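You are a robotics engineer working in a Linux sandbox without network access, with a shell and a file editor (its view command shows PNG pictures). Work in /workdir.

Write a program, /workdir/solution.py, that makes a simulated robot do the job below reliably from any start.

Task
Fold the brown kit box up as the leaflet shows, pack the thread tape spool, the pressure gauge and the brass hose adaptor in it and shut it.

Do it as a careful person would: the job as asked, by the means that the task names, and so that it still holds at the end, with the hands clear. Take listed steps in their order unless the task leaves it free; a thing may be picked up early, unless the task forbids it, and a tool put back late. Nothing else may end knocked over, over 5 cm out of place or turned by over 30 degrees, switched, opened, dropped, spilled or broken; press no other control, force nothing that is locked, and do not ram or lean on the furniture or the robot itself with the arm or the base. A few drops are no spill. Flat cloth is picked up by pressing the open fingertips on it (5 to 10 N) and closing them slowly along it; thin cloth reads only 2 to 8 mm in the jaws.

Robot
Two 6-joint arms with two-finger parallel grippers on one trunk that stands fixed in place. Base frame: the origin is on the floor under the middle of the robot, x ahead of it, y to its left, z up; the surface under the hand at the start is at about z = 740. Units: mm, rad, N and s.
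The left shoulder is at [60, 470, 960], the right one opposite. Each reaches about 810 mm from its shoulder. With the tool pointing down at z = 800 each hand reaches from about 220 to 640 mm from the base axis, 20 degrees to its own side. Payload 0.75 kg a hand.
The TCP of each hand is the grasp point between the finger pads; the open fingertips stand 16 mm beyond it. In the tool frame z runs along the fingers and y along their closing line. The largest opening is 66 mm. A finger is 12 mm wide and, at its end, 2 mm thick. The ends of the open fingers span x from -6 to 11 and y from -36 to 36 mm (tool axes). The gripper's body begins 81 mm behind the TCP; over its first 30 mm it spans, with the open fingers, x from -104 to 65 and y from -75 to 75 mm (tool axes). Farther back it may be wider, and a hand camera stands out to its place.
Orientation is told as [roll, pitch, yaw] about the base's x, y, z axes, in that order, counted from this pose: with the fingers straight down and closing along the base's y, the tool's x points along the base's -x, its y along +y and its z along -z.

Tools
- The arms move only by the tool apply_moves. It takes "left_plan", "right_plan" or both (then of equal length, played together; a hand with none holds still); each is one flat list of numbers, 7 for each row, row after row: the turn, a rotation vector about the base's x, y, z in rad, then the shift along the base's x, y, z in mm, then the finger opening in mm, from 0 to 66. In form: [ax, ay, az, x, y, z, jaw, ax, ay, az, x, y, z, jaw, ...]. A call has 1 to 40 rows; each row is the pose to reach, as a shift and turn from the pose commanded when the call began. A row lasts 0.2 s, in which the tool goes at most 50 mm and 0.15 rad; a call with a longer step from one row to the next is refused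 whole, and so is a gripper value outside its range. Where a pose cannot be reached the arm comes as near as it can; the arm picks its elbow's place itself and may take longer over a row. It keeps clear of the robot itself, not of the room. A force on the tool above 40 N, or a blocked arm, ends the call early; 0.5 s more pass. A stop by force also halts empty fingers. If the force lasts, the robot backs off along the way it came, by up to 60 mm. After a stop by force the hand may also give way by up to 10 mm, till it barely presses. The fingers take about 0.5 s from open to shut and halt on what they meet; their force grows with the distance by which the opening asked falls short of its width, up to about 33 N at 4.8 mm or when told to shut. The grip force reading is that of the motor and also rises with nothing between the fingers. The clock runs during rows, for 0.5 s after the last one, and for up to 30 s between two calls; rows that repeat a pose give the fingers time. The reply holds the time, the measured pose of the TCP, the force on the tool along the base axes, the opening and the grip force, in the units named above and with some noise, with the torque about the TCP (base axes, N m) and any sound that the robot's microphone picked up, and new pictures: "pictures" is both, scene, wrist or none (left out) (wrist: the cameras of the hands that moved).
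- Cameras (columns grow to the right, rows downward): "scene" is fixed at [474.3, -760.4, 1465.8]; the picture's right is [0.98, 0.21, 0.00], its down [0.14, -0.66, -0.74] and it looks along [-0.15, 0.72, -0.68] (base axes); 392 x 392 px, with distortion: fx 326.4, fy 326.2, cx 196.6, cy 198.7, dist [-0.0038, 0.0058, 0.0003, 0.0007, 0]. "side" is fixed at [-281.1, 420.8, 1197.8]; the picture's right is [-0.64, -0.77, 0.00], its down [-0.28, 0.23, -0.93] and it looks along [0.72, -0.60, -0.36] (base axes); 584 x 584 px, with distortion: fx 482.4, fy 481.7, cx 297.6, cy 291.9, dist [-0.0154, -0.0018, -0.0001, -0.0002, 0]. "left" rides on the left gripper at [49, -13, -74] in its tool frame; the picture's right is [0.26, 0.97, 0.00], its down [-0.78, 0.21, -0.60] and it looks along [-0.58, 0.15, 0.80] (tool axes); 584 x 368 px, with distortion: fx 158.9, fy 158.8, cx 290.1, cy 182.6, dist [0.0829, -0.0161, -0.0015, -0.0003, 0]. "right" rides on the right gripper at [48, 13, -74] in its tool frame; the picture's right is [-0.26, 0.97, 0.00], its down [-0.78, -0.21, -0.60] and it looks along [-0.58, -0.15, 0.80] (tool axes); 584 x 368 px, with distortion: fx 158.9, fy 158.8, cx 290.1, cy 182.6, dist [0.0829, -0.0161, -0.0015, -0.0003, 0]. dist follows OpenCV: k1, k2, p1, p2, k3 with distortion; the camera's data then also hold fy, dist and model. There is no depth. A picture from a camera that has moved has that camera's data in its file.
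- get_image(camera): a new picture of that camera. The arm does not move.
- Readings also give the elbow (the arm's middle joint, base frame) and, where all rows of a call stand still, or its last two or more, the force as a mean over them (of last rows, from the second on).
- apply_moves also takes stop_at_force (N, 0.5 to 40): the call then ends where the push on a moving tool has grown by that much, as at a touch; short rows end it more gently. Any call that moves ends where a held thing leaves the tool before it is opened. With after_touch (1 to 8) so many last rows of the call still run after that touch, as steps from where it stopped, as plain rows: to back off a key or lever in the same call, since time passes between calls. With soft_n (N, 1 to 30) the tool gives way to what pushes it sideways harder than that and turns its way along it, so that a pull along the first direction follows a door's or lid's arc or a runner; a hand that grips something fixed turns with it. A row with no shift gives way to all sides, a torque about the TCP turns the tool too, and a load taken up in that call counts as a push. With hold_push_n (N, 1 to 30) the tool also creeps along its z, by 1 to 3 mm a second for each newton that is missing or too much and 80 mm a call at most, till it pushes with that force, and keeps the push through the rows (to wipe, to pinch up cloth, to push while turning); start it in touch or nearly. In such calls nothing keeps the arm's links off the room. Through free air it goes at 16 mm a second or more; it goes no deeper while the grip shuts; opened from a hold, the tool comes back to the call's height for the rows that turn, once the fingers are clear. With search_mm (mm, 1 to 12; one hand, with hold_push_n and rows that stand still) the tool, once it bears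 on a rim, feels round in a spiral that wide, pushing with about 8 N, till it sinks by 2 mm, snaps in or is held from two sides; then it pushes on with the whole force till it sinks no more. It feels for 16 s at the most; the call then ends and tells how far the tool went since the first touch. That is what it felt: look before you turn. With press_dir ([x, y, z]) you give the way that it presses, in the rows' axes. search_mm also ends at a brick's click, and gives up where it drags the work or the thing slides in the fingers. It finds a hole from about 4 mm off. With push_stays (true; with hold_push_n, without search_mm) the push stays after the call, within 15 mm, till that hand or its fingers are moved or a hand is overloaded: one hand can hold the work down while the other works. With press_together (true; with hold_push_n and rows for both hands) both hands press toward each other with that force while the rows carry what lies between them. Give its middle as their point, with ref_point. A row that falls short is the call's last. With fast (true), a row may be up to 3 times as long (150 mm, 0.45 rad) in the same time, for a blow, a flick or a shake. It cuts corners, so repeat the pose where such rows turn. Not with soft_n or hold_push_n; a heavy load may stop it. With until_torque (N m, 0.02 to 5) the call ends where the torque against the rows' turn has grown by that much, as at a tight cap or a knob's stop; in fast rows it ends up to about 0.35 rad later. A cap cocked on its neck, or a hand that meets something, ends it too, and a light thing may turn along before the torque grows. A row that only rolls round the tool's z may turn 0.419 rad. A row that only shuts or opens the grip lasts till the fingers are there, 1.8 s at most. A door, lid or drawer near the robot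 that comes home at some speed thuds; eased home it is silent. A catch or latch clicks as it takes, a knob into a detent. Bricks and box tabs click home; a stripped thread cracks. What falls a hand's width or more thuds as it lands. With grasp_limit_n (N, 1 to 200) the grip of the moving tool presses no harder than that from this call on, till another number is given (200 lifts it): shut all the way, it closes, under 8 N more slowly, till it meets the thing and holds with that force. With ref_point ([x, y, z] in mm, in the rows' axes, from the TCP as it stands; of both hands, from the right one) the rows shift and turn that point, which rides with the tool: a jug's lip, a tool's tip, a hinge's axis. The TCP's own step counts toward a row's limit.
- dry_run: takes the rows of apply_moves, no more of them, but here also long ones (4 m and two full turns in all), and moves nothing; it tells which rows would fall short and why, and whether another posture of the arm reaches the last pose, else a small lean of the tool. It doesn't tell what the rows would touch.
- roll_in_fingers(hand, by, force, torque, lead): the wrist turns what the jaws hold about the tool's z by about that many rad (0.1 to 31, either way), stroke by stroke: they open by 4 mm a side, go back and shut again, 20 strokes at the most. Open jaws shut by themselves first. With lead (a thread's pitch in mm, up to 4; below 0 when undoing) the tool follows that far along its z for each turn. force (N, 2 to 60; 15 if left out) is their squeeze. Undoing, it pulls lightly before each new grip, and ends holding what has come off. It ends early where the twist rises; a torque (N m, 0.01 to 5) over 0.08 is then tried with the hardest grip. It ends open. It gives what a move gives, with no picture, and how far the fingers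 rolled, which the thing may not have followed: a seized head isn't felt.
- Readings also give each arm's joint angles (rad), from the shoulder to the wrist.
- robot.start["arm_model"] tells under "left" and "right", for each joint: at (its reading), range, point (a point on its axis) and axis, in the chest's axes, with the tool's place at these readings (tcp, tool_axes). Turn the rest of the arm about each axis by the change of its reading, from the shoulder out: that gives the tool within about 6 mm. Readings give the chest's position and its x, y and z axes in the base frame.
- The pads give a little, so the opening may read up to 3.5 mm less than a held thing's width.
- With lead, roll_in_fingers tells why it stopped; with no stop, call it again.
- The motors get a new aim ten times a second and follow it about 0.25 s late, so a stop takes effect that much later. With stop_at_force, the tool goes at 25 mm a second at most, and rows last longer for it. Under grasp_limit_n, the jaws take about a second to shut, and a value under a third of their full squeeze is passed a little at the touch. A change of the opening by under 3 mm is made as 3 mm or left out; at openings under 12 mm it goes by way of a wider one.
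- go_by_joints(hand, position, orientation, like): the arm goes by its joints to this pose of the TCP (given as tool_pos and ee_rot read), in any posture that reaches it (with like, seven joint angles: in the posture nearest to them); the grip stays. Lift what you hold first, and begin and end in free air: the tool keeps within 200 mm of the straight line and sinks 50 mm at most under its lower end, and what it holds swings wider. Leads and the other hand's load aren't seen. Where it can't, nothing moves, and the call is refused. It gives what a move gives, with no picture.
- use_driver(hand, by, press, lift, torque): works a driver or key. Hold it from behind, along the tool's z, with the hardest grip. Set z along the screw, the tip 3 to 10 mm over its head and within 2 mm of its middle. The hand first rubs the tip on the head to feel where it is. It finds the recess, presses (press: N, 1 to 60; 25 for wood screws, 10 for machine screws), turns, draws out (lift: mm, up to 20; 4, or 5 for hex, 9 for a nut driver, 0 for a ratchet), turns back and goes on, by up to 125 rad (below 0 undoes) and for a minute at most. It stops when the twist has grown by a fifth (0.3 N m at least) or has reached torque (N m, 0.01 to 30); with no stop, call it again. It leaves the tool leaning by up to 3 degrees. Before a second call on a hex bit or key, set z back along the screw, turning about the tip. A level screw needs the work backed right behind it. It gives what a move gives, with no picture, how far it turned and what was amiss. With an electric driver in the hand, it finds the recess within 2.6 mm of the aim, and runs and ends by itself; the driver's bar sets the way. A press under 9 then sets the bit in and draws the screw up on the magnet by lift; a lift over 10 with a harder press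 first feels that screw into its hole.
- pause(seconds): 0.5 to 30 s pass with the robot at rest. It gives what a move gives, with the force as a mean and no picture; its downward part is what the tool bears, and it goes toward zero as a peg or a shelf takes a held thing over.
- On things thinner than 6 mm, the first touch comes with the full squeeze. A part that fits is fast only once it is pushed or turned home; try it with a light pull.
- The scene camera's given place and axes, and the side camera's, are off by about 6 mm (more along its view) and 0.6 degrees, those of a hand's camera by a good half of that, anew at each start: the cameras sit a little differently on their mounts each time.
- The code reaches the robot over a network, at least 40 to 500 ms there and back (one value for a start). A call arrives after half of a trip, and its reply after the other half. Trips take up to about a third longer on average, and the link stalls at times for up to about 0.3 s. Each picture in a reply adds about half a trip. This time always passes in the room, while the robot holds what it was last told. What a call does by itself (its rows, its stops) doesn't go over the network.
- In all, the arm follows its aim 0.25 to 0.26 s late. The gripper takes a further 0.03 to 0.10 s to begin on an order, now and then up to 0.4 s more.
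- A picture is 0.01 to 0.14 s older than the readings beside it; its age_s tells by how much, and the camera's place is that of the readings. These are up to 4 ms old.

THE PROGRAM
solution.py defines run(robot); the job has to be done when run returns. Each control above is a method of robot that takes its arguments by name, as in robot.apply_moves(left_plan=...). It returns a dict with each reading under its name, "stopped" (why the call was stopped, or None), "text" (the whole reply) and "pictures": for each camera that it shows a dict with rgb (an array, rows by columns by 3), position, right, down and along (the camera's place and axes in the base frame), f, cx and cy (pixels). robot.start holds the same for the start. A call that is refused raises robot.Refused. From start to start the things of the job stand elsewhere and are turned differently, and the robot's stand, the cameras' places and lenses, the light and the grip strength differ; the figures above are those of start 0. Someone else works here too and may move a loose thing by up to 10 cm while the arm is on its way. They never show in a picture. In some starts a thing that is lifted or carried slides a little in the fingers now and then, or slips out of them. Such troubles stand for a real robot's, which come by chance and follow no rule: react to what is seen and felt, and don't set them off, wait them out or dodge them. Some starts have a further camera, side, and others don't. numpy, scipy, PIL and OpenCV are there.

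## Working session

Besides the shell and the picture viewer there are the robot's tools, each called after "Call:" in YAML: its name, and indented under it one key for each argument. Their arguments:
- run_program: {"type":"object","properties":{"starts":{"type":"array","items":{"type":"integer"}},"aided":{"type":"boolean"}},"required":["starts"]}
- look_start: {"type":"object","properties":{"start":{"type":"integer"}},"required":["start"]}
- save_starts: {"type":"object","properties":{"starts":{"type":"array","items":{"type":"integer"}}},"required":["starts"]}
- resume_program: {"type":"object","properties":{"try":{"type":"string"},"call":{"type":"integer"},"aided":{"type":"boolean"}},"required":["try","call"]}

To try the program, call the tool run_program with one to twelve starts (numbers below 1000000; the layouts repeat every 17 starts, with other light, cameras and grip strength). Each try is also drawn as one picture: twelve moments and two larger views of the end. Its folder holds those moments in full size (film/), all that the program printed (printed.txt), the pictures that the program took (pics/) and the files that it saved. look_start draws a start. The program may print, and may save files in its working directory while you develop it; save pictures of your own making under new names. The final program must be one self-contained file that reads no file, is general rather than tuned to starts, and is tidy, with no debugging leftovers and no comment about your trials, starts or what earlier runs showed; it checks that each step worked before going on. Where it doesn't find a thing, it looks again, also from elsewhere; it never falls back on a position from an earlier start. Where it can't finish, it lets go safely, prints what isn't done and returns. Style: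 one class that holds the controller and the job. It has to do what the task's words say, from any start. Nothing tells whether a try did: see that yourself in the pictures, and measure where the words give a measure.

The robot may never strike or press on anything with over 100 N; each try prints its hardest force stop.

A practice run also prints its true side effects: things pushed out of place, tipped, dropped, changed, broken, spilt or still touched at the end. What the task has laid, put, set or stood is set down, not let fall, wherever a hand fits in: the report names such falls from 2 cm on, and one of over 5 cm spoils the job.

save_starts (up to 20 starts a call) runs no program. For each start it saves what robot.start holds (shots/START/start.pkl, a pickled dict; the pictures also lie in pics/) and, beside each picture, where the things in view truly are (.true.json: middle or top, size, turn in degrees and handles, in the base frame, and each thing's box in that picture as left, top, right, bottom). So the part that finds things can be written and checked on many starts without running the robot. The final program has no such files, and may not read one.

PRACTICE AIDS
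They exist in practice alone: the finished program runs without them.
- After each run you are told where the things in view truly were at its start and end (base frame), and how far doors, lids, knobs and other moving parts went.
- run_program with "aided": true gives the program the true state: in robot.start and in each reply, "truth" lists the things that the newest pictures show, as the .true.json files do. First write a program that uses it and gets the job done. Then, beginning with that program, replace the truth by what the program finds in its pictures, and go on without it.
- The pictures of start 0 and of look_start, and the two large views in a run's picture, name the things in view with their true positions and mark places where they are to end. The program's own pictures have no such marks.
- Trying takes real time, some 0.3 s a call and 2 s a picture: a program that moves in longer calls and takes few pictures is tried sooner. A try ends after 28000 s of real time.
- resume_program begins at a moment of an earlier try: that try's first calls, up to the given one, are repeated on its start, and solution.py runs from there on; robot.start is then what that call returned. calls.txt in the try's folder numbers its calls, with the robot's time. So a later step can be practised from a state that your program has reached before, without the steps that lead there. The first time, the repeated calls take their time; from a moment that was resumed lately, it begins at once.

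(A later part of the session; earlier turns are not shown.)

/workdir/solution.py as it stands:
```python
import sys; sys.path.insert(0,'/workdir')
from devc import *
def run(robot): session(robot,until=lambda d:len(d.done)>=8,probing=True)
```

Call:
run_program:
  starts: [2,9,3,0]
  aided: true

```text
start 2: the program ran to its end; ended at 896 s after 299 calls; force stops 0; side effects: kit box is still touched; kit box front is still touched; kit box inner is still touched; picture: runs/054_start2/film.png
truly, at the start (base frame, mm): brown kit box middle [425.0, 62.0, 741.0], turned 22.0 degrees; thread tape spool middle [266.0, -309.0, 749.0], turned 54.0 degrees; brown kit box inside top [425.0, 64.0, 743.0], turned 22.0 degrees; pressure gauge middle [513.0, -219.0, 750.0], turned -68.0 degrees; brass hose adaptor middle [422.0, -228.0, 751.0], turned -55.0 degrees; brown kit box left back ear middle [291.0, 106.0, 741.0], turned to 0.0 degrees (shut 90.0, open 0.0); brown kit box left side middle [326.0, 21.0, 741.0], turned to -0.0 degrees (shut 90.0, open 0.0); brown kit box left lid wing middle [267.0, 194.0, 741.0], turned to 0.0 degrees (shut 90.0, open 0.0); brown kit box back wall middle [390.0, 148.0, 741.0], turned to -0.0 degrees (shut 90.0, open 0.0); brown kit box left front ear middle [362.0, -64.0, 741.0], turned to -0.0 degrees (shut 90.0, open 0.0); brown kit box lid middle [357.0, 228.0, 741.0], turned to -0.0 degrees (shut 90.0, open 0.0); brown kit box front wall middle [460.0, -23.0, 741.0], turned to -0.0 degrees (shut 90.0, open 0.0); brown kit box inner wall middle [482.0, -76.0, 741.0], turned to -0.0 degrees (shut 90.0, open 0.0); brown kit box wall top middle [471.0, -50.0, 741.0], turned to -0.0 degrees (shut 90.0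, open 0.0); brown kit box lid flap middle [326.0, 304.0, 741.0], turned to 0.0 degrees (shut 90.0, open 0.0); brown kit box right back ear middle [489.0, 188.0, 741.0], turned to 0.0 degrees (shut 90.0, open 0.0)
truly, at the end (base frame, mm): brown kit box middle [328.0, -160.0, 741.0], turned -3.0 degrees; thread tape spool middle [266.0, -309.0, 749.0], turned 54.0 degrees; brown kit box inside top [328.0, -158.0, 743.0], turned -3.0 degrees; pressure gauge middle [611.0, -466.0, 750.0], turned -91.0 degrees; brass hose adaptor middle [583.0, -369.0, 751.0], turned -83.0 degrees; brown kit box inner wall middle [325.0, -209.0, 775.0], turned to 103.5 degrees (shut 90.0, open 0.0); brown kit box wall top middle [324.0, -224.0, 795.0], turned to 47.5 degrees (shut 90.0, open 0.0); brown kit box front wall middle [324.0, -226.0, 767.0], turned to 90.1 degrees (shut 90.0, open 0.0); brown kit box right front ear middle [376.0, -226.0, 766.0], turned to 89.7 degrees (shut 90.0, open 0.0); brown kit box back wall middle [333.0, -68.0, 742.0], turned to 0.1 degrees (shut 90.0, open 0.0); brown kit box left back ear middle [277.0, -92.0, 768.0], turned to 86.8 degrees (shut 90.0, open 0.0); brown kit box right back ear middle [384.0, -97.0, 766.0], turned to 85.1 degrees (shut 90.0, open 0.0); brown kit box left front ear middle [271.0, -220.0, 769.0], turned to 90.6 degrees (shut 90.0, open 0.0); brown kit box left side middle [245.0, -155.0, 767.0], turned to 87.0 degrees (shut 90.0, open 0.0); brown kit box right side middle [408.0, -164.0, 767.0], turned to 91.7 degrees (shut 90.0, open 0.0); brown kit box lid middle [338.0, 19.0, 742.0], turned to -0.1 degrees (shut 90.0, open 0.0)
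truly, parts that move: brown kit box left back ear turns from 90 (shut) to 0 (open) degrees: 0 at the start, -35.7 to 148.4 on the way, 86.8 at the end; brown kit box left side turns from 90 (shut) to 0 (open) degrees: -0 at the start, -0 to 148.6 on the way, 87 at the end; brown kit box left lid wing turns from 90 (shut) to 0 (open) degrees: 0 at the start, 0 to 0.2 on the way, 0.2 at the end; brown kit box back wall turns from 90 (shut) to 0 (open) degrees: -0 at the start, -5 to 0.7 on the way, 0.1 at the end; brown kit box left front ear turns from 90 (shut) to 0 (open) degrees: -0 at the start, -35.7 to 148.7 on the way, 90.6 at the end; brown kit box lid turns from 90 (shut) to 0 (open) degrees: -0 at the start, -0.1 to 3.8 on the way, -0.1 at the end; brown kit box front wall turns from 90 (shut) to 0 (open) degrees: -0 at the start, -4.4 to 90.6 on the way, 90.1 at the end; brown kit box inner wall turns from 90 (shut) to 0 (open) degrees: -0 at the start, -0 to 121.3 on the way, 103.5 at the end

start 9: the program ran to its end; ended at 274 s after 124 calls; force stops 0; side effects: kit box is still touched; kit box left side is still touched; picture: runs/054_start9/film.png
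truly, at the start (base frame, mm): brown kit box middle [432.0, 16.0, 741.0], turned -5.0 degrees; thread tape spool middle [454.0, -380.0, 749.0], turned 156.0 degrees; brown kit box inside top [432.0, 17.0, 743.0], turned -5.0 degrees; pressure gauge middle [481.0, -247.0, 750.0], turned -133.0 degrees; brass hose adaptor middle [342.0, -387.0, 751.0], turned -171.0 degrees; brown kit box left side middle [325.0, 26.0, 741.0], turned to -0.0 degrees (shut 90.0, open 0.0); brown kit box left front ear middle [317.0, -66.0, 741.0], turned to -0.0 degrees (shut 90.0, open 0.0); brown kit box left back ear middle [334.0, 117.0, 741.0], turned to 0.0 degrees (shut 90.0, open 0.0); brown kit box front wall middle [423.0, -76.0, 741.0], turned to -0.0 degrees (shut 90.0, open 0.0); brown kit box inner wall middle [418.0, -133.0, 741.0], turned to -0.0 degrees (shut 90.0, open 0.0); brown kit box back wall middle [441.0, 108.0, 741.0], turned to -0.0 degrees (shut 90.0, open 0.0); brown kit box wall top middle [421.0, -105.0, 741.0], turned to -0.0 degrees (shut 90.0, open 0.0); brown kit box left lid wing middle [354.0, 206.0, 741.0], turned to 0.0 degrees (shut 90.0, open 0.0); brown kit box lid middle [449.0, 194.0, 741.0], turned to -0.0 degrees (shut 90.0, open 0.0); brown kit box right side middle [539.0, 6.0, 741.0], turned to -0.0 degrees (shut 90.0, open 0.0); brown kit box right front ear middle [530.0, -86.0, 741.0], turned to -0.0 degrees (shut 90.0, open 0.0)
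truly, at the end (base frame, mm): brown kit box middle [445.0, 26.0, 741.0], turned -7.0 degrees; thread tape spool middle [454.0, -380.0, 749.0], turned 156.0 degrees; brown kit box inside top [445.0, 27.0, 743.0], turned -7.0 degrees; pressure gauge middle [481.0, -247.0, 750.0], turned -133.0 degrees; brass hose adaptor middle [342.0, -387.0, 751.0], turned -171.0 degrees; brown kit box left side middle [339.0, 39.0, 743.0], turned to 3.0 degrees (shut 90.0, open 0.0); brown kit box back wall middle [456.0, 117.0, 741.0], turned to 0.2 degrees (shut 90.0, open 0.0); brown kit box left back ear middle [350.0, 130.0, 743.0], turned to 0.2 degrees (shut 90.0, open 0.0); brown kit box right back ear middle [562.0, 104.0, 742.0], turned to 0.2 degrees (shut 90.0, open 0.0); brown kit box right side middle [552.0, 13.0, 742.0], turned to 0.3 degrees (shut 90.0, open 0.0); brown kit box left front ear middle [328.0, -53.0, 743.0], turned to 0.1 degrees (shut 90.0, open 0.0); brown kit box lid middle [467.0, 204.0, 742.0], turned to -0.0 degrees (shut 90.0, open 0.0); brown kit box right lid wing middle [562.0, 195.0, 742.0], turned to 0.1 degrees (shut 90.0, open 0.0); brown kit box front wall middle [434.0, -66.0, 742.0], turned to 0.2 degrees (shut 90.0, open 0.0); brown kit box right front ear middle [540.0, -79.0, 742.0], turned to -0.0 degrees (shut 90.0, open 0.0); brown kit box left lid wing middle [372.0, 218.0, 742.0], turned to 0.0 degrees (shut 90.0, open 0.0)
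truly, parts that move: brown kit box left side turns from 90 (shut) to 0 (open) degrees: -0 at the start, -0 to 5.7 on the way, 3 at the end; brown kit box left front ear turns from 90 (shut) to 0 (open) degrees: -0 at the start, -0 to 0.2 on the way, 0.1 at the end; brown kit box left back ear turns from 90 (shut) to 0 (open) degrees: 0 at the start, 0 to 0.2 on the way, 0.2 at the end; brown kit box front wall turns from 90 (shut) to 0 (open) degrees: -0 at the start, -0 to 0.2 on the way, 0.2 at the end; brown kit box inner wall turns from 90 (shut) to 0 (open) degrees: -0 at the start, -0 to -0 on the way, -0 at the end; brown kit box back wall turns from 90 (shut) to 0 (open) degrees: -0 at the start, -0 to 0.2 on the way, 0.2 at the end; brown kit box wall top turns from 90 (shut) to 0 (open) degrees: -0 at the start, -0 to -0 on the way, -0 at the end; brown kit box left lid wing turns from 90 (shut) to 0 (open) degrees: 0 at the start, 0 to 0 on the way, 0 at the end

start 3: the program ran to its end; ended at 1020 s after 419 calls; force stops 0; side effects: kit box is still touched; kit box lid is still touched; kit box does not stay where it was left; picture: runs/054_start3/film.png
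truly, at the start (base frame, mm): brown kit box middle [322.0, 303.0, 741.0], turned 63.0 degrees; thread tape spool middle [540.0, 185.0, 749.0], turned -106.0 degrees; brown kit box inside top [320.0, 304.0, 743.0], turned 63.0 degrees; pressure gauge middle [512.0, -57.0, 750.0], turned 97.0 degrees; brass hose adaptor middle [324.0, -6.0, 751.0], turned -124.0 degrees; brown kit box right side middle [370.0, 398.0, 741.0], turned to -0.0 degrees (shut 90.0, open 0.0); brown kit box front wall middle [404.0, 261.0, 741.0], turned to -0.0 degrees (shut 90.0, open 0.0); brown kit box back wall middle [239.0, 344.0, 741.0], turned to -0.0 degrees (shut 90.0, open 0.0); brown kit box right front ear middle [452.0, 357.0, 741.0], turned to -0.0 degrees (shut 90.0, open 0.0); brown kit box right back ear middle [288.0, 440.0, 741.0], turned to 0.0 degrees (shut 90.0, open 0.0); brown kit box left front ear middle [356.0, 166.0, 741.0], turned to -0.0 degrees (shut 90.0, open 0.0); brown kit box wall top middle [430.0, 248.0, 741.0], turned to -0.0 degrees (shut 90.0, open 0.0); brown kit box left side middle [273.0, 207.0, 741.0], turned to -0.0 degrees (shut 90.0, open 0.0); brown kit box inner wall middle [455.0, 235.0, 741.0], turned to -0.0 degrees (shut 90.0, open 0.0); brown kit box left back ear middle [191.0, 248.0, 741.0], turned to 0.0 degrees (shut 90.0, open 0.0); leaflet middle [557.0, 517.0, 873.0], turned -39.0 degrees
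truly, at the end (base frame, mm): brown kit box middle [394.0, 146.0, 806.0], turned -172.0 degrees; thread tape spool middle [301.0, 319.0, 749.0], turned -97.0 degrees; brown kit box inside top [395.0, 144.0, 808.0], turned -172.0 degrees; pressure gauge middle [593.0, -257.0, 750.0], turned 76.0 degrees; brass hose adaptor middle [447.0, 341.0, 751.0], turned -94.0 degrees; brown kit box back wall middle [408.0, 55.0, 809.0], turned to -3.6 degrees (shut 90.0, open 0.0); brown kit box left back ear middle [460.0, 84.0, 837.0], turned to 72.6 degrees (shut 90.0, open 0.0); brown kit box right back ear middle [351.0, 75.0, 834.0], turned to 85.2 degrees (shut 90.0, open 0.0); brown kit box left side middle [476.0, 159.0, 832.0], turned to 85.9 degrees (shut 90.0, open 0.0); brown kit box right side middle [313.0, 135.0, 831.0], turned to 90.0 degrees (shut 90.0, open 0.0); brown kit box wall top middle [379.0, 245.0, 843.0], turned to 53.8 degrees (shut 90.0, open 0.0); brown kit box right front ear middle [333.0, 203.0, 828.0], turned to 87.2 degrees (shut 90.0, open 0.0); brown kit box front wall middle [382.0, 229.0, 821.0], turned to 49.7 degrees (shut 90.0, open 0.0); brown kit box inner wall middle [382.0, 227.0, 864.0], turned to 34.9 degrees (shut 90.0, open 0.0); brown kit box left front ear middle [438.0, 219.0, 830.0], turned to 86.0 degrees (shut 90.0, open 0.0); brown kit box lid middle [420.0, -31.0, 807.0], turned to -1.7 degrees (shut 90.0, open 0.0)
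truly, parts that move: brown kit box right side turns from 90 (shut) to 0 (open) degrees: -0 at the start, -0 to 160.1 on the way, 90 at the end; brown kit box front wall turns from 90 (shut) to 0 (open) degrees: -0 at the start, -5 to 90.5 on the way, 49.7 at the end; brown kit box back wall turns from 90 (shut) to 0 (open) degrees: -0 at the start, -3.9 to 0.6 on the way, -3.6 at the end; brown kit box right front ear turns from 90 (shut) to 0 (open) degrees: -0 at the start, -76 to 147.8 on the way, 87.2 at the end; brown kit box right back ear turns from 90 (shut) to 0 (open) degrees: 0 at the start, -76 to 146 on the way, 85.2 at the end; brown kit box left front ear turns from 90 (shut) to 0 (open) degrees: -0 at the start, -29.6 to 149.2 on the way, 86 at the end; brown kit box wall top turns from 90 (shut) to 0 (open) degrees: -0 at the start, -0.5 to 97.6 on the way, 53.8 at the end; brown kit box left side turns from 90 (shut) to 0 (open) degrees: -0 at the start, -0 to 147.2 on the way, 85.9 at the end

start 0: the program ran to its end; ended at 820 s after 259 calls; force stops 1, the hardest at 40 N; side effects: kit box is still touched; kit box front is still touched; kit box inner is still touched; picture: runs/054_start0/film.png
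truly, at the start (base frame, mm): brown kit box middle [438.0, 68.0, 741.0], turned 159.0 degrees; thread tape spool middle [402.0, -331.0, 749.0], turned -169.0 degrees; brown kit box inside top [437.0, 67.0, 743.0], turned 159.0 degrees; pressure gauge middle [629.0, -266.0, 750.0], turned -35.0 degrees; brass hose adaptor middle [312.0, -283.0, 751.0], turned 146.0 degrees; brown kit box right back ear middle [305.0, 20.0, 741.0], turned to 0.0 degrees (shut 90.0, open 0.0); brown kit box right side middle [337.0, 106.0, 741.0], turned to -0.0 degrees (shut 90.0, open 0.0); brown kit box right lid wing middle [284.0, -69.0, 741.0], turned to 0.0 degrees (shut 90.0, open 0.0); brown kit box back wall middle [405.0, -18.0, 741.0], turned to -0.0 degrees (shut 90.0, open 0.0); brown kit box lid middle [375.0, -100.0, 741.0], turned to -0.0 degrees (shut 90.0, open 0.0); brown kit box right front ear middle [370.0, 192.0, 741.0], turned to -0.0 degrees (shut 90.0, open 0.0); brown kit box front wall middle [470.0, 155.0, 741.0], turned to -0.0 degrees (shut 90.0, open 0.0); brown kit box lid flap middle [346.0, -177.0, 741.0], turned to 0.0 degrees (shut 90.0, open 0.0); brown kit box left back ear middle [506.0, -55.0, 741.0], turned to 0.0 degrees (shut 90.0, open 0.0); brown kit box wall top middle [480.0, 182.0, 741.0], turned to -0.0 degrees (shut 90.0, open 0.0); brown kit box left lid wing middle [464.0, -136.0, 741.0], turned to 0.0 degrees (shut 90.0, open 0.0)
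truly, at the end (base frame, mm): brown kit box middle [453.0, 68.0, 741.0], turned -170.0 degrees; thread tape spool middle [402.0, -331.0, 749.0], turned -169.0 degrees; brown kit box inside top [453.0, 66.0, 743.0], turned -170.0 degrees; pressure gauge middle [629.0, -266.0, 750.0], turned -35.0 degrees; brass hose adaptor middle [312.0, -283.0, 751.0], turned 146.0 degrees; brown kit box wall top middle [442.0, 130.0, 792.0], turned to 94.7 degrees (shut 90.0, open 0.0); brown kit box inner wall middle [446.0, 111.0, 772.0], turned to 46.8 degrees (shut 90.0, open 0.0); brown kit box front wall middle [442.0, 133.0, 767.0], turned to 90.5 degrees (shut 90.0, open 0.0); brown kit box back wall middle [468.0, -23.0, 741.0], turned to 0.0 degrees (shut 90.0, open 0.0); brown kit box left back ear middle [516.0, 10.0, 766.0], turned to 81.4 degrees (shut 90.0, open 0.0); brown kit box right front ear middle [391.0, 122.0, 767.0], turned to 90.0 degrees (shut 90.0, open 0.0); brown kit box right back ear middle [411.0, -5.0, 767.0], turned to 85.9 degrees (shut 90.0, open 0.0); brown kit box left side middle [533.0, 81.0, 767.0], turned to 91.4 degrees (shut 90.0, open 0.0); brown kit box right side middle [372.0, 54.0, 767.0], turned to 89.8 degrees (shut 90.0, open 0.0); brown kit box lid middle [483.0, -109.0, 742.0], turned to -0.0 degrees (shut 90.0, open 0.0); brown kit box left lid wing middle [578.0, -96.0, 742.0], turned to 0.4 degrees (shut 90.0, open 0.0)
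truly, parts that move: brown kit box right back ear turns from 90 (shut) to 0 (open) degrees: 0 at the start, -54.1 to 147 on the way, 85.9 at the end; brown kit box right side turns from 90 (shut) to 0 (open) degrees: -0 at the start, -0 to 153.4 on the way, 89.8 at the end; brown kit box right lid wing turns from 90 (shut) to 0 (open) degrees: 0 at the start, 0 to 0.2 on the way, 0.2 at the end; brown kit box back wall turns from 90 (shut) to 0 (open) degrees: -0 at the start, -5.7 to 0.6 on the way, 0 at the end; brown kit box lid turns from 90 (shut) to 0 (open) degrees: -0 at the start, -0.2 to 6.3 on the way, -0 at the end; brown kit box right front ear turns from 90 (shut) to 0 (open) degrees: -0 at the start, -54.2 to 148.8 on the way, 90 at the end; brown kit box front wall turns from 90 (shut) to 0 (open) degrees: -0 at the start, -0 to 90.5 on the way, 90.5 at the end; brown kit box lid flap turns from 90 (shut) to 0 (open) degrees: 0 at the start, 0 to 0.2 on the way, 0.1 at the end
```

```bash
cd /workdir; cat > lg.sh <<'EOF'
# lg.sh RUN from to [width]
awk -v a=$2 -v b=$3 '{ if (match($0,/^ *\[[0-9]+\]/)) {s=substr($0,RSTART,RLENGTH); gsub(/[^0-9]/,"",s); n=s+0} if (n>=a && n<=b) print }' /workdir/runs/$1/out.txt | grep -v -E "${5:-\] (watch|tour|DONE)}" | sed -E 's/ box \([^)]*\)//; s/\.0\b//g' | cut -c1-${4:-210}
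EOF
sh lg.sh 054_start9 20 60; grep -E "==|While|AGAIN|stopped|!" runs/054_start9/out.txt | cut -c1-150
```

```text
[26] at edge r tip (-116 28.6 -0.5) miss (2.1 -1.1 -2.1) F (-17.9 -12.4 6.5) jaw 32.6 (-2.8 2.2 -0.5) {}
   [27] ! right hand out of reach, approached as far as the arm can: row 1 (row 1: the arm would meet the other arm; short by 9 mm and 0.017 rad)
While trying to fold the side-: a move ended early (out of reach).
[36] part adaptor (337.1 -374.2 0) 0.8 (342 -387 -4.6)
[37] part spool (450.4 -369.3 0) 0.8 (454 -380 1.2)
[38] part gauge (483.1 -248.7 2.4) 1 (481 -247 -3.9)
[38] team 1.1 right [6 3427]
[45] at edge r tip (-116 27 -0.5) miss (2.2 -2.8 -2.1) F (-18.2 -15.1 8.2) jaw 32.6 (-2.6 2.5 -0.4) {}
   [46] ! right hand out of reach, approached as far as the arm can: row 3 (row 3: the arm would meet the other arm; short by 3 mm and 0 rad)
While trying to fold the side-: a move ended early (out of reach).
[55] part adaptor (336.7 -373.8 0) 0.9 (342 -387 -4.6)
[56] part spool (447.1 -372.2 0) 0.8 (454 -380 1.2)
[57] part gauge (481.3 -248 2.3) 1 (481 -247 -3.9)
[57] team 0.9 right [6 3427]
== state 19 find the things t 47.5 cpu 6
   [27] ! right hand out of reach, approached as far as the arm can: row 1 (row 1: the arm would meet the other arm; short by 9.0 mm and 0.017 rad)
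While trying to fold the side-: a move ended early (out of reach).
   [46] ! right hand out of reach, approached as far as the arm can: row 3 (row 3: the arm would meet the other arm; short by 3.0 mm and 0.0 rad)
While trying to fold the side-: a move ended early (out of reach).
   [65] ! right hand out of reach, approached as far as the arm can: row 3 (row 3: the arm would meet the other arm; short by 4.0 mm and 0.0 rad)
While trying to fold the side-: a move ended early (out of reach).
   [84] ! right hand out of reach, approached as far as the arm can: row 3 (row 3: the arm would meet the other arm; short by 8.0 mm and 0.0 rad)
While trying to fold the side-: a move ended early (out of reach).
   [105] ! right hand out of reach, approached as far as the arm can: row 3 (row 3: the arm would meet the other arm; short by 9.0 mm and 0.0 rad)
While trying to fold the side-: a move ended early (out of reach).
   [124] ! right hand out of reach, approached as far as the arm can: row 2 (row 2: the arm would meet the other arm; short by 7.0 mm and 0.017 rad)
While trying to fold the side-: a move ended early (out of reach).
```

```bash
cd /workdir; sh lg.sh 054_start2 18 190 190
```

```text
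[24] at edge l tip (115.6 19.5 -0.6) miss (-2.6 -0.7 -2.2) F (6.4 8 1.6) jaw 32.2 (2.5 1.5 0.7) {}
[26] lifted l tip (103.9 19.6 33) miss (-0.2 -0.6 -5.3) F (15.7 -4 2.4) jaw 32.2 (2.5 1.5 0.7) {side+:[41.1 -0]}
[27] rest l tip (131.6 19.9 47.4) miss (0.5 -0.8 0.8) F (-7.8 9 1.4) jaw 30 (2.7 1.3 0.6) {side+:[16.3 16.8]}
[30] pressed l tip (33.9 -28.4 29.4) miss (-2.6 -3.5 0.6) F (1.9 5.3 15.9) jaw 29.2 (2.7 1.3 0.6) {side+:[147.9 16.8] front ear+:[-29.8 0] back ear+:[-29.8 0]}
[32] dwelt l tip (29.1 -28.2 22.3) miss (-7.4 -3.3 -6.5) F (5.4 -0.3 11.3) jaw 30.2 (2.7 1.3 0.6) {side+:[159.5 16.8] front ear+:[-74 0] back ear+:[-73.9 0]}
[37] measure side+ 95 22.5 22.5 94.5
[37] inspected side+ l tip (17.6 50.2 201.6) miss (-1.2 0.1 -1.2) F (3.9 -9.6 -0.1) jaw 0 (2.3 1.1 0.8) {side+:[94.5 93.7] front ear+:[-41.2 -34.9] back ear+:[-41.2 -36.6]}
== state 37 fold the side+ t 104.4 cpu 8
[37] team 1.6 right [6 492]
[44] at edge r tip (-116.4 26.6 0.2) miss (1.8 -3.2 -1.4) F (-19 -6.6 3) jaw 32.2 (-0.3 3.7 0.6) {}
[46] lifted r tip (-76.7 -3.3 34.8) miss (27.4 -33.1 -3.6) F (-7.9 -8 2.6) jaw 30 (-0.3 4.7 0.6) {side-:[11.9 -0]}
[47] measure side- 4 25.9 25.9 11.9
[47] rest r tip (-131.2 27.6 47.2) miss (1.3 -3.2 0) F (8.5 7.7 -2.6) jaw 30 (1 5.3 1.1) {}
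[50] at edge r tip (-118 28.2 0.6) miss (0.2 -1.4 -1) F (-17.3 -5.4 5.5) jaw 32 (1 5.3 1.1) {side-:[2 7.9]}
[52] lifted r tip (-97.5 22.6 35.2) miss (6.5 -7.1 -3.2) F (-13 -5.1 2.2) jaw 31.2 (1 5.3 1.1) {side-:[57.2 7.9]}
[53] rest r tip (-130 27.2 45.9) miss (0.4 -2.3 -0.8) F (8.6 7.9 -3.1) jaw 30.4 (0.2 5 1) {side-:[25.7 21.4]}
[56] pressed r tip (-38.2 -18.1 29.8) miss (-1.8 -2.8 0.9) F (-4.9 0.2 12.1) jaw 30.6 (0.2 5 0) {side-:[146.5 21.4] front ear-:[-27 0] back ear-:[-27 0]}
[58] dwelt r tip (-37.5 -18.4 28.6) miss (-1.1 -3.1 -0.2) F (-3.1 1.3 10.3) jaw 30.2 (0.2 5 0) {side-:[148.6 21.4] front ear-:[-35.7 0] back ear-:[-35.7 0]}
[63] measure side- 85 23.2 23.2 88
[63] inspected side- l tip (-2.1 9.5 204.5) miss (-0.3 1.4 -0.3) F (-2.8 8.7 -2.6) jaw 0 (2.3 3.1 0.2) {side-:[88 86.8] front ear-:[-17.4 -19.3] back ear-:[-17.3 -23]}
== state 63 fold the side- t 170.6 cpu 10
[63] team 0.6 left [5 0]
[71] turned l tip (56.9 27.6 36.6) miss (-5.8 -3.5 -1) F (-5.6 8 -0.3) jaw 2 (2.9 3.6 0.2) {front:[-4.4 -0] inner:[2.6 0] side+:[86.8 93.7] back ear+:[145.8 -40.5]}
[77] measure back ear+ 85 14 14 85.7
[77] inspected back ear+ l tip (-5.3 27.4 117.7) miss (-2.6 0.8 -0.5) F (0.3 1.5 1.6) jaw 0 (0.5 4.1 0.2) {front:[-0.7 -0] inner:[0.4 -0] back ear+:[85.7 85.4]}
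== state 77 fold the back ear+ t 213.5 cpu 12
[77] team 1 right [2 6967]
[84] turned r tip (-65.4 -20.8 39.6) miss (-2.7 10.3 1.9) F (8.9 8 -5.7) jaw 2.4 (1.6 0.6 0.6) {back:[-4.9 0] lid:[3.6 0] side-:[82.4 86.9] front ear-:[148.4 -19.1]}
[91] search 1.9 1.9 (0 0 -0)
[91] measure front ear- 85 14.9 14.9 87.2
[91] inspected front ear- l tip (4.2 50.8 80.3) miss (1.5 0 -0.9) F (-5.6 5.7 1.7) jaw 0 (0.8 3.7 0) {back:[-1.3 -0] lid:[0.9 -0] front ear-:[87.2 86.8]}
== state 91 fold the front ear- t 252.6 cpu 14
[91] team 1.6 left [6 0]
[98] turned l tip (-62.3 29.4 38) miss (0.4 -1.6 0.3) F (-0 2.3 2) jaw 2 (-0.3 3.1 0.8) {side-:[86.6 86.4] back ear-:[148.3 -18]}
[103] measure back ear- 90 14 14 87
[103] inspected back ear- l tip (-3.7 29.1 124.5) miss (1.2 0.1 0.3) F (-8.3 9.6 0.8) jaw 0 (1.6 4.5 1.3) {back ear-:[87 88.9]}
== state 103 fold the back ear- t 291.9 cpu 15
[103] team inf None [None None]
[103] place (423.6 62.5 0.4) [2.3 (392 -2 -0.4)] 1487 51
[103] shift right (423.6 62.5 0.4) (392 -2 -0.4)
[108] team 0.6 right [4 2201]
[116] turned r tip (57.8 -28.2 37.6) miss (-4.8 2.9 -0) F (-5.3 -10.5 -1.2) jaw 2 (2.8 2.5 0.7) {front ear+:[146.6 -41.7]}
[121] measure front ear+ 85 13 13 86.2
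[121] inspected front ear+ r tip (-9.9 -27.4 117.8) miss (-3.4 1.3 0.3) F (-0.8 -5.7 1.6) jaw 0 (3.2 5.1 1.6) {front ear+:[86.2 83.3]}
== state 121 fold the front ear+ t 353.4 cpu 22
[121] team inf None [None None]
[121] place (394.2 1.1 -0.4) [12.5 (423 -126 -0.1)] 1552 129
[122] part adaptor (420.4 -221.6 0) 0.9 (422 -228 -2.5)
[123] part adaptor (418.9 -221.3 0) 0.8 (422 -228 -2.5)
[125] gripped r tip (103.3 -198.2 2.6) miss (-0.9 -0.2 -0) F (-1.8 -1.9 3.8) jaw 35.8 (3.2 5.1 1.6) {}
[125] aside adaptor right {left:inf right:1} (418.9 -221.3 0) (580 -360 744)
[129] put r tip (306 -267.4 3.4) miss (1.1 0.8 0.8) F (-0.7 -0.6 5.8) jaw 35.8 (3.2 5.1 1.6) {}
[131] part adaptor (584 -362.7 0) 0.9 (583 -369 -3)
[132] part gauge (519.6 -210.7 -2.7) 0.9 (513 -219 -2.8)
[133] part gauge (485.3 -244.9 nan) 0 (599 -259 -2.8)
[134] part gauge (606.4 -250.2 -2.8) 0.9 (599 -259 -2.8)
[135] part gauge (607.1 -250.9 -2.8) 0.9 (599 -259 -2.8)
[136] part gauge (606.4 -249.3 -2.8) 0.9 (599 -259 -2.8)
[138] gripped r tip (289.8 -157.1 0.8) miss (-0.3 -1.8 -2.7) F (-0.3 -1 3.7) jaw 41.4 (3.2 5.1 1.6) {}
[138] aside gauge right {left:inf right:0.9} (606.4 -249.3 -2.8) (620.9 -460.4 744.9)
[142] put r tip (377.2 -347 1.4) miss (-2.5 -0.2 -2) F (-4.6 -2.2 6) jaw 41.4 (3.2 5.1 1.6) {}
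[144] part gauge (619.6 -460.7 -3.1) 0.9 (611 -466 -3.2)
[144] shift right (394.2 1.1 -0.4) (423 -126 -0.1)
[148] team 9.2 right [7 2109]
[148] place (420.6 -123.8 -0.1) [8.3 (392 -157 0.1)] 1259 104
[148] shift right (420.6 -123.8 -0.1) (392 -157 0.1)
[152] team 7 right [3 2109]
[152] place (390.4 -156.8 0.1) [6.7 None] 1172 201
[160] at edge r tip (-3.3 -159.3 8.6) miss (1.2 1.1 0.3) F (-7.6 -11.1 8.4) jaw 31.2 (0.7 1.2 0.4) {side-:[84.1 85.7]}
[162] lifted r tip (-6.7 -123.5 77.6) miss (-2.1 13 1.2) F (-1.2 -0.8 -4.1) jaw 30 (-0.3 1.2 0.4) {}
[163] measure front 0 8 8 -0
[163] rest r tip (-7.4 -172.7 53.5) miss (-1.9 1.2 0.8) F (0.1 2 1.4) jaw 30 (-0.4 2.6 0.8) {}
[166] at edge r tip (-2.1 -160 7.8) miss (2.4 0.3 -0.5) F (-4.9 -10.5 8.6) jaw 31.2 (-0.4 2.6 0.8) {}
[168] lifted r tip (-6.1 -123.6 77.3) miss (-1.6 13 1) F (-0.5 -0.2 -4) jaw 30 (-0.4 2.6 0.8) {}
[169] measure front 0 0.9 0.9 0.2
[169] rest r tip (-5.4 -172.7 52.7) miss (-0.3 0.6 -0.3) F (0.4 0.8 2) jaw 30 (-0 2.6 0.9) {}
[172] at edge r tip (-2.9 -160.5 7.3) miss (1.6 -0.2 -1.1) F (-6.3 -11.4 9) jaw 31 (-0 2.6 0.9) {}
[174] lifted r tip (-6.3 -122.9 76.2) miss (-1.8 13.7 -0.1) F (-1.2 -0.9 -4) jaw 30 (-0 2.6 -0.1) {}
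[175] measure front 0 2.9 2.9 0
[175] rest r tip (-5.8 -171 52.9) miss (-0.8 2 0.1) F (-0.4 1.1 2.2) jaw 30 (0.1 2.3 0) {}
[177] AGAIN lock the front wall
[177] team 6.6 right [3 2109]
[177] place (392.1 -159.7 0.1) [6.3 None] 1168 201
[180] search 1.4 1.5 (1.6 3.1 0)
[186] at edge r tip (-3.4 -159.8 7.4) miss (1.2 0.6 -0.9) F (-5.5 -10.5 7.5) jaw 31.2 (0.1 2.6 -0.2) {}
[188] lifted r tip (-6.9 -124.3 75.5) miss (-2.3 12.3 -0.8) F (-2 0.5 -4.2) jaw 30 (0.1 2.6 -0.2) {}
[189] measure front 0 6.4 6.4 0.3
[189] rest r tip (-6.3 -172.4 52.4) miss (-0.8 1 -0.7) F (-0.4 0.6 2.2) jaw 30 (0.3 3.7 0.1) {}
```

```bash
cd /workdir; grep -n "def " old1/part_job.py | cut -c1-90 | tr '\n' ' '; awk '/def raise_front/,/def [a-z_]*\(self.*\):$/{print; n++; if(n>1 && /def /) exit}' old1/part_job.py | head -5; sed -n '/def raise_front/,+45p' old1/part_job.py; grep -l "raise_front" runs/*/solution.py | tr '\n' ' '
```

```text
3:    def spot(self, name, point, folds=None): 8:    def at(self, x, y, z): 13:    def finger_skin(axes, jaw=0.0, sides=(1, -1)): 20:    def behind(self, name, point, folds, skin, side=1): 29:    def look(self, *cameras, reaches=(14, 8, 4, 2.5, 2)): 32:    def choose(self, hand, axes, tips, jaw, dislike, arms=(), touching=True): 41:    def swept(self, hand, axes, tips, jaw): 46:    def approach(self, hand, axes, tip, jaw): 55:    def park(self, hand): 59:    def let_go(self, hand): 67:    def plan_hold(self, hand, places, worker): 86:    def hold(self, hand, axes, place, force=22.0): 97:    def plan_team(self, axes, tips, jaw, dislike, places, limit=np.inf): 107:    def team_up(self, axes, tips, jaw, dislike, places, force=22.0): 142:    def box_fits(self): 145:    def slide(self, shift): 170:    def bent(name, angle): 174:    def arc(self, name, point, angles): 178: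    def pad_end(axes, way, jaw=PUSH_JAW): 183:    def pad_stances(self, way, leans, jaw=PUSH_JAW): 192:    def steer(self, point, way): 197:    def lift_stops(self, name, edge, end, push, crease): 207:    def heel(self, name, angle): 211:    def push_stops(self, name, edge, axes, end, first, last, crease): 224:    def overfold(self, name, edge, further, holds, press_to, crease, dwell=9): 263:    def raise_front(self, holds): 267:        def tilted(angle): 270:        def chain(front, rest): 322:    def roll_front(self): 352:    def fold_ear(self, name, holds): 359:        def poses(angles, upright=88):     def raise_front(self, holds):
    def raise_front(self, holds):
        """Raise the front wall by the edge of the inner wall, and bend that over the ears."""
        edge, grip, lean, jaw = (0, -171.9), (0, -155), 33, 30

        def tilted(angle):
            return turn(self.box()[0][:, 0] * np.radians(angle - lean))

        def chain(front, rest):
            return {'front': front, 'top': rest * .6, 'inner': rest * .4}

        axes, ends, dislike = self.pad_stances(-self.box()[0][:, 1], (lean,), jaw)
        tilts = np.array([tilted(a) for a in (lean, lean, lean, 12, 45, 0)])
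        track = np.array([self.at(0, -182, 0), self.at(0, -182, 50), self.at(0, -66, 88), self.at(0, -36, 30),
                          self.at(0, -95, 22), self.at(0, -90, 20)])
        hand, axes, _ = self.team_up(tilts @ axes[:, None], track - apply(tilts, ends[:, None]), jaw, dislike, holds, 18)
        axes, way = axes[0], -self.box()[0][:, 1]
        end = self.pad_end(axes, way, jaw)
        self.approach(hand, axes, self.at(0, -180, 30) - end, jaw)
        outside = self.at(0, -178, -HALF) - end
        stops = [(None, outside, None, -4 * Z), (None, outside - way * 6, None, -3 * Z), (None, None, None, -10 * way - 3 * Z), ()]
        for angle in range(4, 41, 4):
            point, out, face = self.spot('inner', edge, chain(angle, 0))
            stops.append((None, point - face * HALF - end, None, face * 2 - out * np.interp(angle, (8, 30), (10, 5))))
        self.move(hand, [(None, outside + 7 * Z)])
        self.move(hand, stops, 5, free=False)
        self.probe(hand, 'lifted')
        self.move(hand, [(None, stops[-1][1] + way * 12, None, np.zeros(3)), (None, self.at(0, -184, 35) - end),
                         (None, self.at(0, -184, 10) - end)], 10, pictures='wrist')
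        self.loosen(4, .03)
        self.fit([self.shot(hand, self.reading)])
        self.probe(hand, 'rest', False)
        folds = self.folds()
        stops = []
        for angle in np.linspace(folds['front'], 90, 10):
            point, out, face = self.spot('inner', edge, {'front': angle} if not stops else chain(angle, 14))
            under = axes[:, 2] if axes[:, 2] @ face < 0 else -out
            tip = point - face * HALF + under * np.clip(point[2] - TABLE - 5, 0, 17)
            stops.append((None, tip - end, None, (face * 2.6 - out * np.interp(angle, (30, 70), (2, 0))) * bool(stops)))
        self.move(hand, stops, 7, free=False)
        self.probe(hand, 'front up')
        stops = []
        for total in range(20, 141, 15):
            point, out, face = self.spot('inner', grip, chain(91, total))
            tilt = tilted(np.interp(total, (65, 140), (lean, 12)))
            stops.append((tilt @ axes, point - face * HALF - tilt @ end, None, face * 6.5 + out * np.interp(total, (80, 140), (0, 3))))
        self.move(hand, stops[:3], 5, free=False)
runs/025_start2/solution.py runs/026_start2/solution.py runs/030_start2/solution.py runs/031_start2/solution.py 
```

```bash
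cd /workdir; sh lg.sh 054_start2 190 300 170 '\] (watch|tour|DONE|part|search|place|measure)' | awk 'NR>6' | head -40; echo; grep -E "==|While|AGAIN|stopped|!" runs/054_start0/out.txt | cut -c1-120
```

```text
[208] at edge r tip (-5.5 -144.5 7.8) miss (-1 15.9 -0.6) F (-3.1 -5.1 2) jaw 30.8 (0.2 3.3 0.1) {front:[7.9 -0.2] top:[4.4 -0] inner:[3.8 -0]}
[210] lifted r tip (-7.7 -126.3 75.4) miss (-3.1 10.3 -1) F (-2.1 -1.7 -5.9) jaw 30.4 (0.2 4.3 0.1) {front:[39 -0.2] top:[7.1 -0] inner:[6 -0]}
[211] rest r tip (-7.5 -174 51.9) miss (-2.4 -0.1 -1.2) F (-1.7 0.8 2.4) jaw 30 (0.2 4.7 0.3) {front:[13.7 11.1] top:[0.2 -0] inner:[0.5 -0]}
[214] front up r tip (-4.5 -47.5 97.2) miss (-0 0.5 -0.2) F (-8.9 -4.5 2) jaw 30.4 (0.2 4.7 0.3) {front:[90.5 11.1] top:[6.8 -0] inner:[5.5 -0] front ear+:[90.1 84.8] fro
[216] 140 r tip (-5.3 -23.5 37.6) miss (-0.8 0.7 4.1) F (-4.8 -0 10.5) jaw 29 (0.2 4.7 0.3) {front:[88.1 11.1] top:[40 -0] inner:[93.7 -0]}
[217] bent r tip (-6.5 -106.3 76.2) miss (-1.4 -0.3 0.2) F (1.4 1.2 1.8) jaw 30 (0.3 5.2 0.4) {front:[49 47.2] top:[27.6 57.3] inner:[47.9 22.2] front ear+:[86.2 84.8] fr
[219] front up r tip (-4.2 -45.8 62) miss (0.2 -0.5 -0.6) F (-0.8 -8.1 -3.1) jaw 66 (0.3 5.2 0.4) {front:[90.5 47.2] front ear+:[90.5 84.8] front ear-:[91.8 88.9]}
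[221] rolled r tip (1.6 -53.5 32.4) miss (1.6 2 7.4) F (-4.9 -8.2 12.8) jaw 26.2 (0.3 4.2 0.4) {top:[41.4 57.3] inner:[97.2 22.2] front ear+:[94.2 84.8]}
[223] low r tip (-0.1 -47.4 21.3) miss (-0.1 1.6 1.3) F (-8.1 -4.4 3) jaw 41.6 (0.3 4.2 0.4) {front:[87.8 47.2] inner:[92 22.2] front ear+:[89.4 84.8] front ear-:[89.3 88
[226] pinched r tip (0.8 -62.5 10.3) miss (0.8 0.5 1.3) F (6.3 4.1 0.6) jaw 8.4 (0.3 4.2 -0.6) {front:[90.5 47.2] top:[59.1 57.3] inner:[120.3 22.2] side-:[87.6 85]}
[230] pushed r tip (-0.5 -62.4 0.3) miss (0 -0.1 2.9) F (6.2 2.4 25.4) jaw 9 (0.3 4.2 -0.6) {}
[233] low r tip (0.3 -48.4 19.1) miss (0.3 0.6 -0.9) F (1.6 0.5 -5.9) jaw 42.8 (0.3 4.2 -0.6) {front:[84.5 47.2] top:[32.5 57.3] inner:[99.3 22.2]}
[236] pinched r tip (-0.5 -62.3 6.4) miss (-0.5 0.7 -2.6) F (7.7 5.8 -4.9) jaw 8.4 (0.3 4.2 -0.6) {front:[90.5 47.2] top:[59.3 57.3] inner:[120.2 22.2]}
[240] pushed r tip (-2.1 -62.7 0.2) miss (-0 -0.1 2.9) F (6.2 2.4 24.1) jaw 8.8 (0.3 4.2 -0.6) {}
[245] inspected front r tip (46.7 -56.6 214.1) miss (1.4 -0 0.4) F (-0.5 -0.5 -4.2) jaw 0 (1.1 5 -0.1) {front:[52 47] top:[34.5 62.8] inner:[70.9 47.7] front ear+:[86.2 8
[245] AGAIN lock the front wall
[245] team 6.8 right [3 2109]
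[251] front up r tip (-3.5 -49.7 62.3) miss (0.8 -4.4 -0.4) F (-3.2 -9.1 -2) jaw 66 (2.1 7.5 0.5) {front:[90.5 48.4] front ear+:[90.1 84.9] front ear-:[90.1 89]}
   [252] stopped stopped in row 24 (right hand): the held thing left the tool; the commanded pose is now the measured one
While trying to lock the front wall: a move ended early (stopped in row 24 (right hand): the held thing left the tool; the commanded pose is now the measured one).
[263] team inf None [None None]
[263] shift right (396.7 -143.7 0.2) (330 -157 -0)
[269] team 7.8 right [7 2109]
[276] front up r tip (-3.5 -45.6 62.2) miss (1.5 -1.3 0.5) F (-6.3 -11.1 4) jaw 66 (0.8 5.8 0.8) {side+:[91.9 92.5]}
   [277] stopped stopped in row 24 (right hand): the held thing left the tool; the commanded pose is now the measured one
While trying to lock the front wall: a move ended early (stopped in row 24 (right hand): the held thing left the tool; the commanded pose is now the measured one).
[288] team inf None [None None]
[288] shift right (336.2 -137.5 -0) (330 -157 -0)
[292] team 8.4 right [5 2109]
[298] front up r tip (-3 -47.3 61) miss (1.4 -2.6 -1.2) F (-6.7 -11.8 4.1) jaw 66 (1.6 6.6 1.2) {}
   [299] stopped stopped in row 24 (right hand): the held thing left the tool; the commanded pose is now the measured one
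While trying to lock the front wall: a move ended early (stopped in row 24 (right hand): the held thing left the tool; the commanded pose is now the measured one).
Traceback (most recent call last):
  File "/workdir/devc.py", line 65, in session
    try: f(d)
         ~^^^
  File "/workdir/devc.py", line 63, in <lambda>
    def session(robot,f=lambda d:d.work(),state=None,cls=Dev,**k):
                                 ~~~~~~^^
  File "/workdir/core.py", line 1880, in work

== state 17 find the things t 49.0 cpu 6
== state 36 fold the side+ t 104.1 cpu 7
== state 64 fold the side- t 183.8 cpu 12
== state 78 fold the front ear- t 230.8 cpu 14
== state 97 fold the front ear+ t 294.4 cpu 19
== state 110 fold the back ear+ t 338.7 cpu 21
== state 128 fold the back ear- t 400.4 cpu 24
   [155] stopped stopped in row 11 (left hand): the force on the tool passed its limit at 40 N (the readings are from af
While trying to lock the front wall: a move ended early (stopped in row 11 (left hand): the force on the tool passed its
   [185] stopped stopped in row 24 (left hand): the held thing left the tool; the commanded pose is now the measured one
While trying to lock the front wall: a move ended early (stopped in row 24 (left hand): the held thing left the tool; th
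   [203] stopped stopped in row 24 (left hand): the held thing left the tool; the commanded pose is now the measured one
While trying to lock the front wall: a move ended early (stopped in row 24 (left hand): the held thing left the tool; th
   [221] stopped stopped in row 24 (left hand): the held thing left the tool; the commanded pose is now the measured one
While trying to lock the front wall: a move ended early (stopped in row 24 (left hand): the held thing left the tool; th
   [241] stopped stopped in row 24 (left hand): the held thing left the tool; the commanded pose is now the measured one
While trying to lock the front wall: a move ended early (stopped in row 24 (left hand): the held thing left the tool; th
   [259] stopped stopped in row 24 (left hand): the held thing left the tool; the commanded pose is now the measured one
While trying to lock the front wall: a move ended early (stopped in row 24 (left hand): the held thing left the tool; th
```

```bash
cd /workdir; sh lg.sh 054_start0 128 186 260 '\] (watch|tour|DONE|part|search)'; grep -E "==|While|AGAIN|stopped|!" runs/054_start3/out.txt | cut -c1-130; grep -h "left the tool" runs/054_start0/out.txt | head -1
```

```text
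[128] measure back ear- 85 12.6 10.7 87.1
[128] inspected back ear- l tip (-2.3 57 118.4) miss (2.4 1 2.4) F (-5.7 4.3 -3.3) jaw 0 (-2 -4.1 -0.2) {back:[-0.6 -0] lid:[0.4 -0] back ear-:[87.1 86.6]}
== state 128 fold the back ear- t 400.4 cpu 24
[128] team inf None [None None]
[128] place (423 239.9 2.8) [10.9 (423 122 3.6)] 919 60
[128] shift left (423 239.9 2.8) (423 122 3.6)
[132] team 8.7 left [16 1657]
[132] place (422 120.7 3.6) [7.2 (392 91 3.3)] 693 51
[132] shift left (422 120.7 3.6) (392 91 3.3)
[136] team 5.9 left [10 2181]
[136] place (391.7 92.3 3.3) [5.6 None] 630 138
[144] at edge l tip (4.3 -158.5 6) miss (-0.8 1.1 -1.1) F (5.1 -14 9.4) jaw 30.4 (-4.5 -0.7 0.3) {side+:[90.4 90.8]}
[146] lifted l tip (7.9 -128.8 76.6) miss (2.8 7 1.5) F (0.2 -1.1 -3.9) jaw 29.8 (-4.5 -0.7 0.3) {}
[147] measure front 0 3.4 3.4 0.7
[147] rest l tip (7.9 -172 51) miss (1.5 0.5 -1) F (-1.1 0.7 3) jaw 29.8 (-3.7 -0.4 0.1) {}
[150] at edge l tip (6.2 -158.3 6) miss (1.2 1.3 -1.1) F (6.6 -13.6 7.1) jaw 30.8 (-3.7 -0.4 0.1) {}
[152] lifted l tip (7.4 -129 78.2) miss (2.3 6.8 3.1) F (1.5 -0.4 -5.1) jaw 29.8 (-3.7 -0.4 0.1) {}
[153] measure front 0 22.4 22.4 1
[153] rest l tip (6.1 -168.8 52.2) miss (0.9 1.5 0.2) F (-1.2 0.3 2.6) jaw 29.8 (-3.8 2 0.2) {}
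   [155] stopped stopped in row 11 (left hand): the force on the tool passed its limit at 40 N (the readings are from after the stop); the commanded pose is now the measured one
While trying to lock the front wall: a move ended early (stopped in row 11 (left hand): the force on the tool passed its limit at 40 N (the readings are from after the stop); the commanded pose is now the measured one).
[166] team 6.2 left [12 2181]
[166] place (391.8 94.4 3.3) [5.9 None] 644 154
[173] at edge l tip (6.2 -158.8 6.5) miss (1.4 1.2 -1.2) F (4.5 -10.1 3.8) jaw 30.9 (-4.5 -0.3 0.5) {side-:[91.9 91.7] back ear-:[84 86.9]}
[175] lifted l tip (7.4 -132.2 74.8) miss (2.6 4 -0.9) F (0.2 -1.3 -5.9) jaw 30.3 (-4.5 -1.3 -0.5) {front:[35 -0.4] top:[7.8 -0] inner:[6.8 -0]}
[176] measure front 9 34 34 11.3
[176] rest l tip (4.3 -170 52.2) miss (0 0.8 0) F (0.1 0.8 2.6) jaw 29.9 (-4.6 0.8 -0.2) {front:[11.3 8.6] top:[-0.1 -0] inner:[0.2 0]}
[179] front up l tip (5.8 -48.1 96.7) miss (0.8 -0.4 -0.1) F (4.4 -6.1 2.3) jaw 30.1 (-4.6 0.8 -0.2) {front:[88.4 8.6] top:[6.8 -0] inner:[5.8 0] front ear-:[89.6 87.8]}
[181] 140 l tip (7.1 -25.5 31.6) miss (2.1 -1.4 -1.2) F (4.5 -0.5 7.3) jaw 29.1 (-4.6 0.8 -0.2) {top:[88.6 -0] inner:[56.4 0]}
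[182] bent l tip (2.9 -108.3 77.7) miss (-0.3 -1 2.3) F (-5.3 4.7 -3) jaw 29.9 (-5.4 -1.6 -0) {front:[48.6 47.3] top:[47.8 58.8] inner:[27.9 24.6]}
[184] front up l tip (2.9 -44.1 62.4) miss (-2.3 0.8 0.2) F (5.7 -11.1 7) jaw 66 (-5.4 -1.6 -0) {front:[90.5 47.3] front ear+:[90.1 93.3]}
   [185] stopped stopped in row 24 (left hand): the held thing left the tool; the commanded pose is now the measured one
While trying to lock the front wall: a move ended early (stopped in row 24 (left hand): the held thing left the tool; the commanded pose is now the measured one).
== state 17 find the things t 49.8 cpu 7
[98] AGAIN fold the side-
[120] AGAIN fold the side-
== state 138 fold the side- t 298.9 cpu 19
== state 165 fold the side+ t 366.4 cpu 22
== state 177 fold the back ear- t 402.3 cpu 23
== state 193 fold the back ear+ t 444.1 cpu 25
== state 209 fold the front ear- t 491.4 cpu 28
== state 234 fold the front ear+ t 558.5 cpu 33
[307] AGAIN lock the front wall
   [338] stopped stopped in row 24 (left hand): the held thing left the tool; the commanded pose is now the measured one
While trying to lock the front wall: a move ended early (stopped in row 24 (left hand): the held thing left the tool; the commande
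   [356] stopped stopped in row 24 (left hand): the held thing left the tool; the commanded pose is now the measured one
While trying to lock the front wall: a move ended early (stopped in row 24 (left hand): the held thing left the tool; the commande
While trying to lock the front wall: the box has moved.
While trying to lock the front wall: the box has moved.
While trying to lock the front wall: the box has moved.
   [185] stopped stopped in row 24 (left hand): the held thing left the tool; the commanded pose is now the measured one
```

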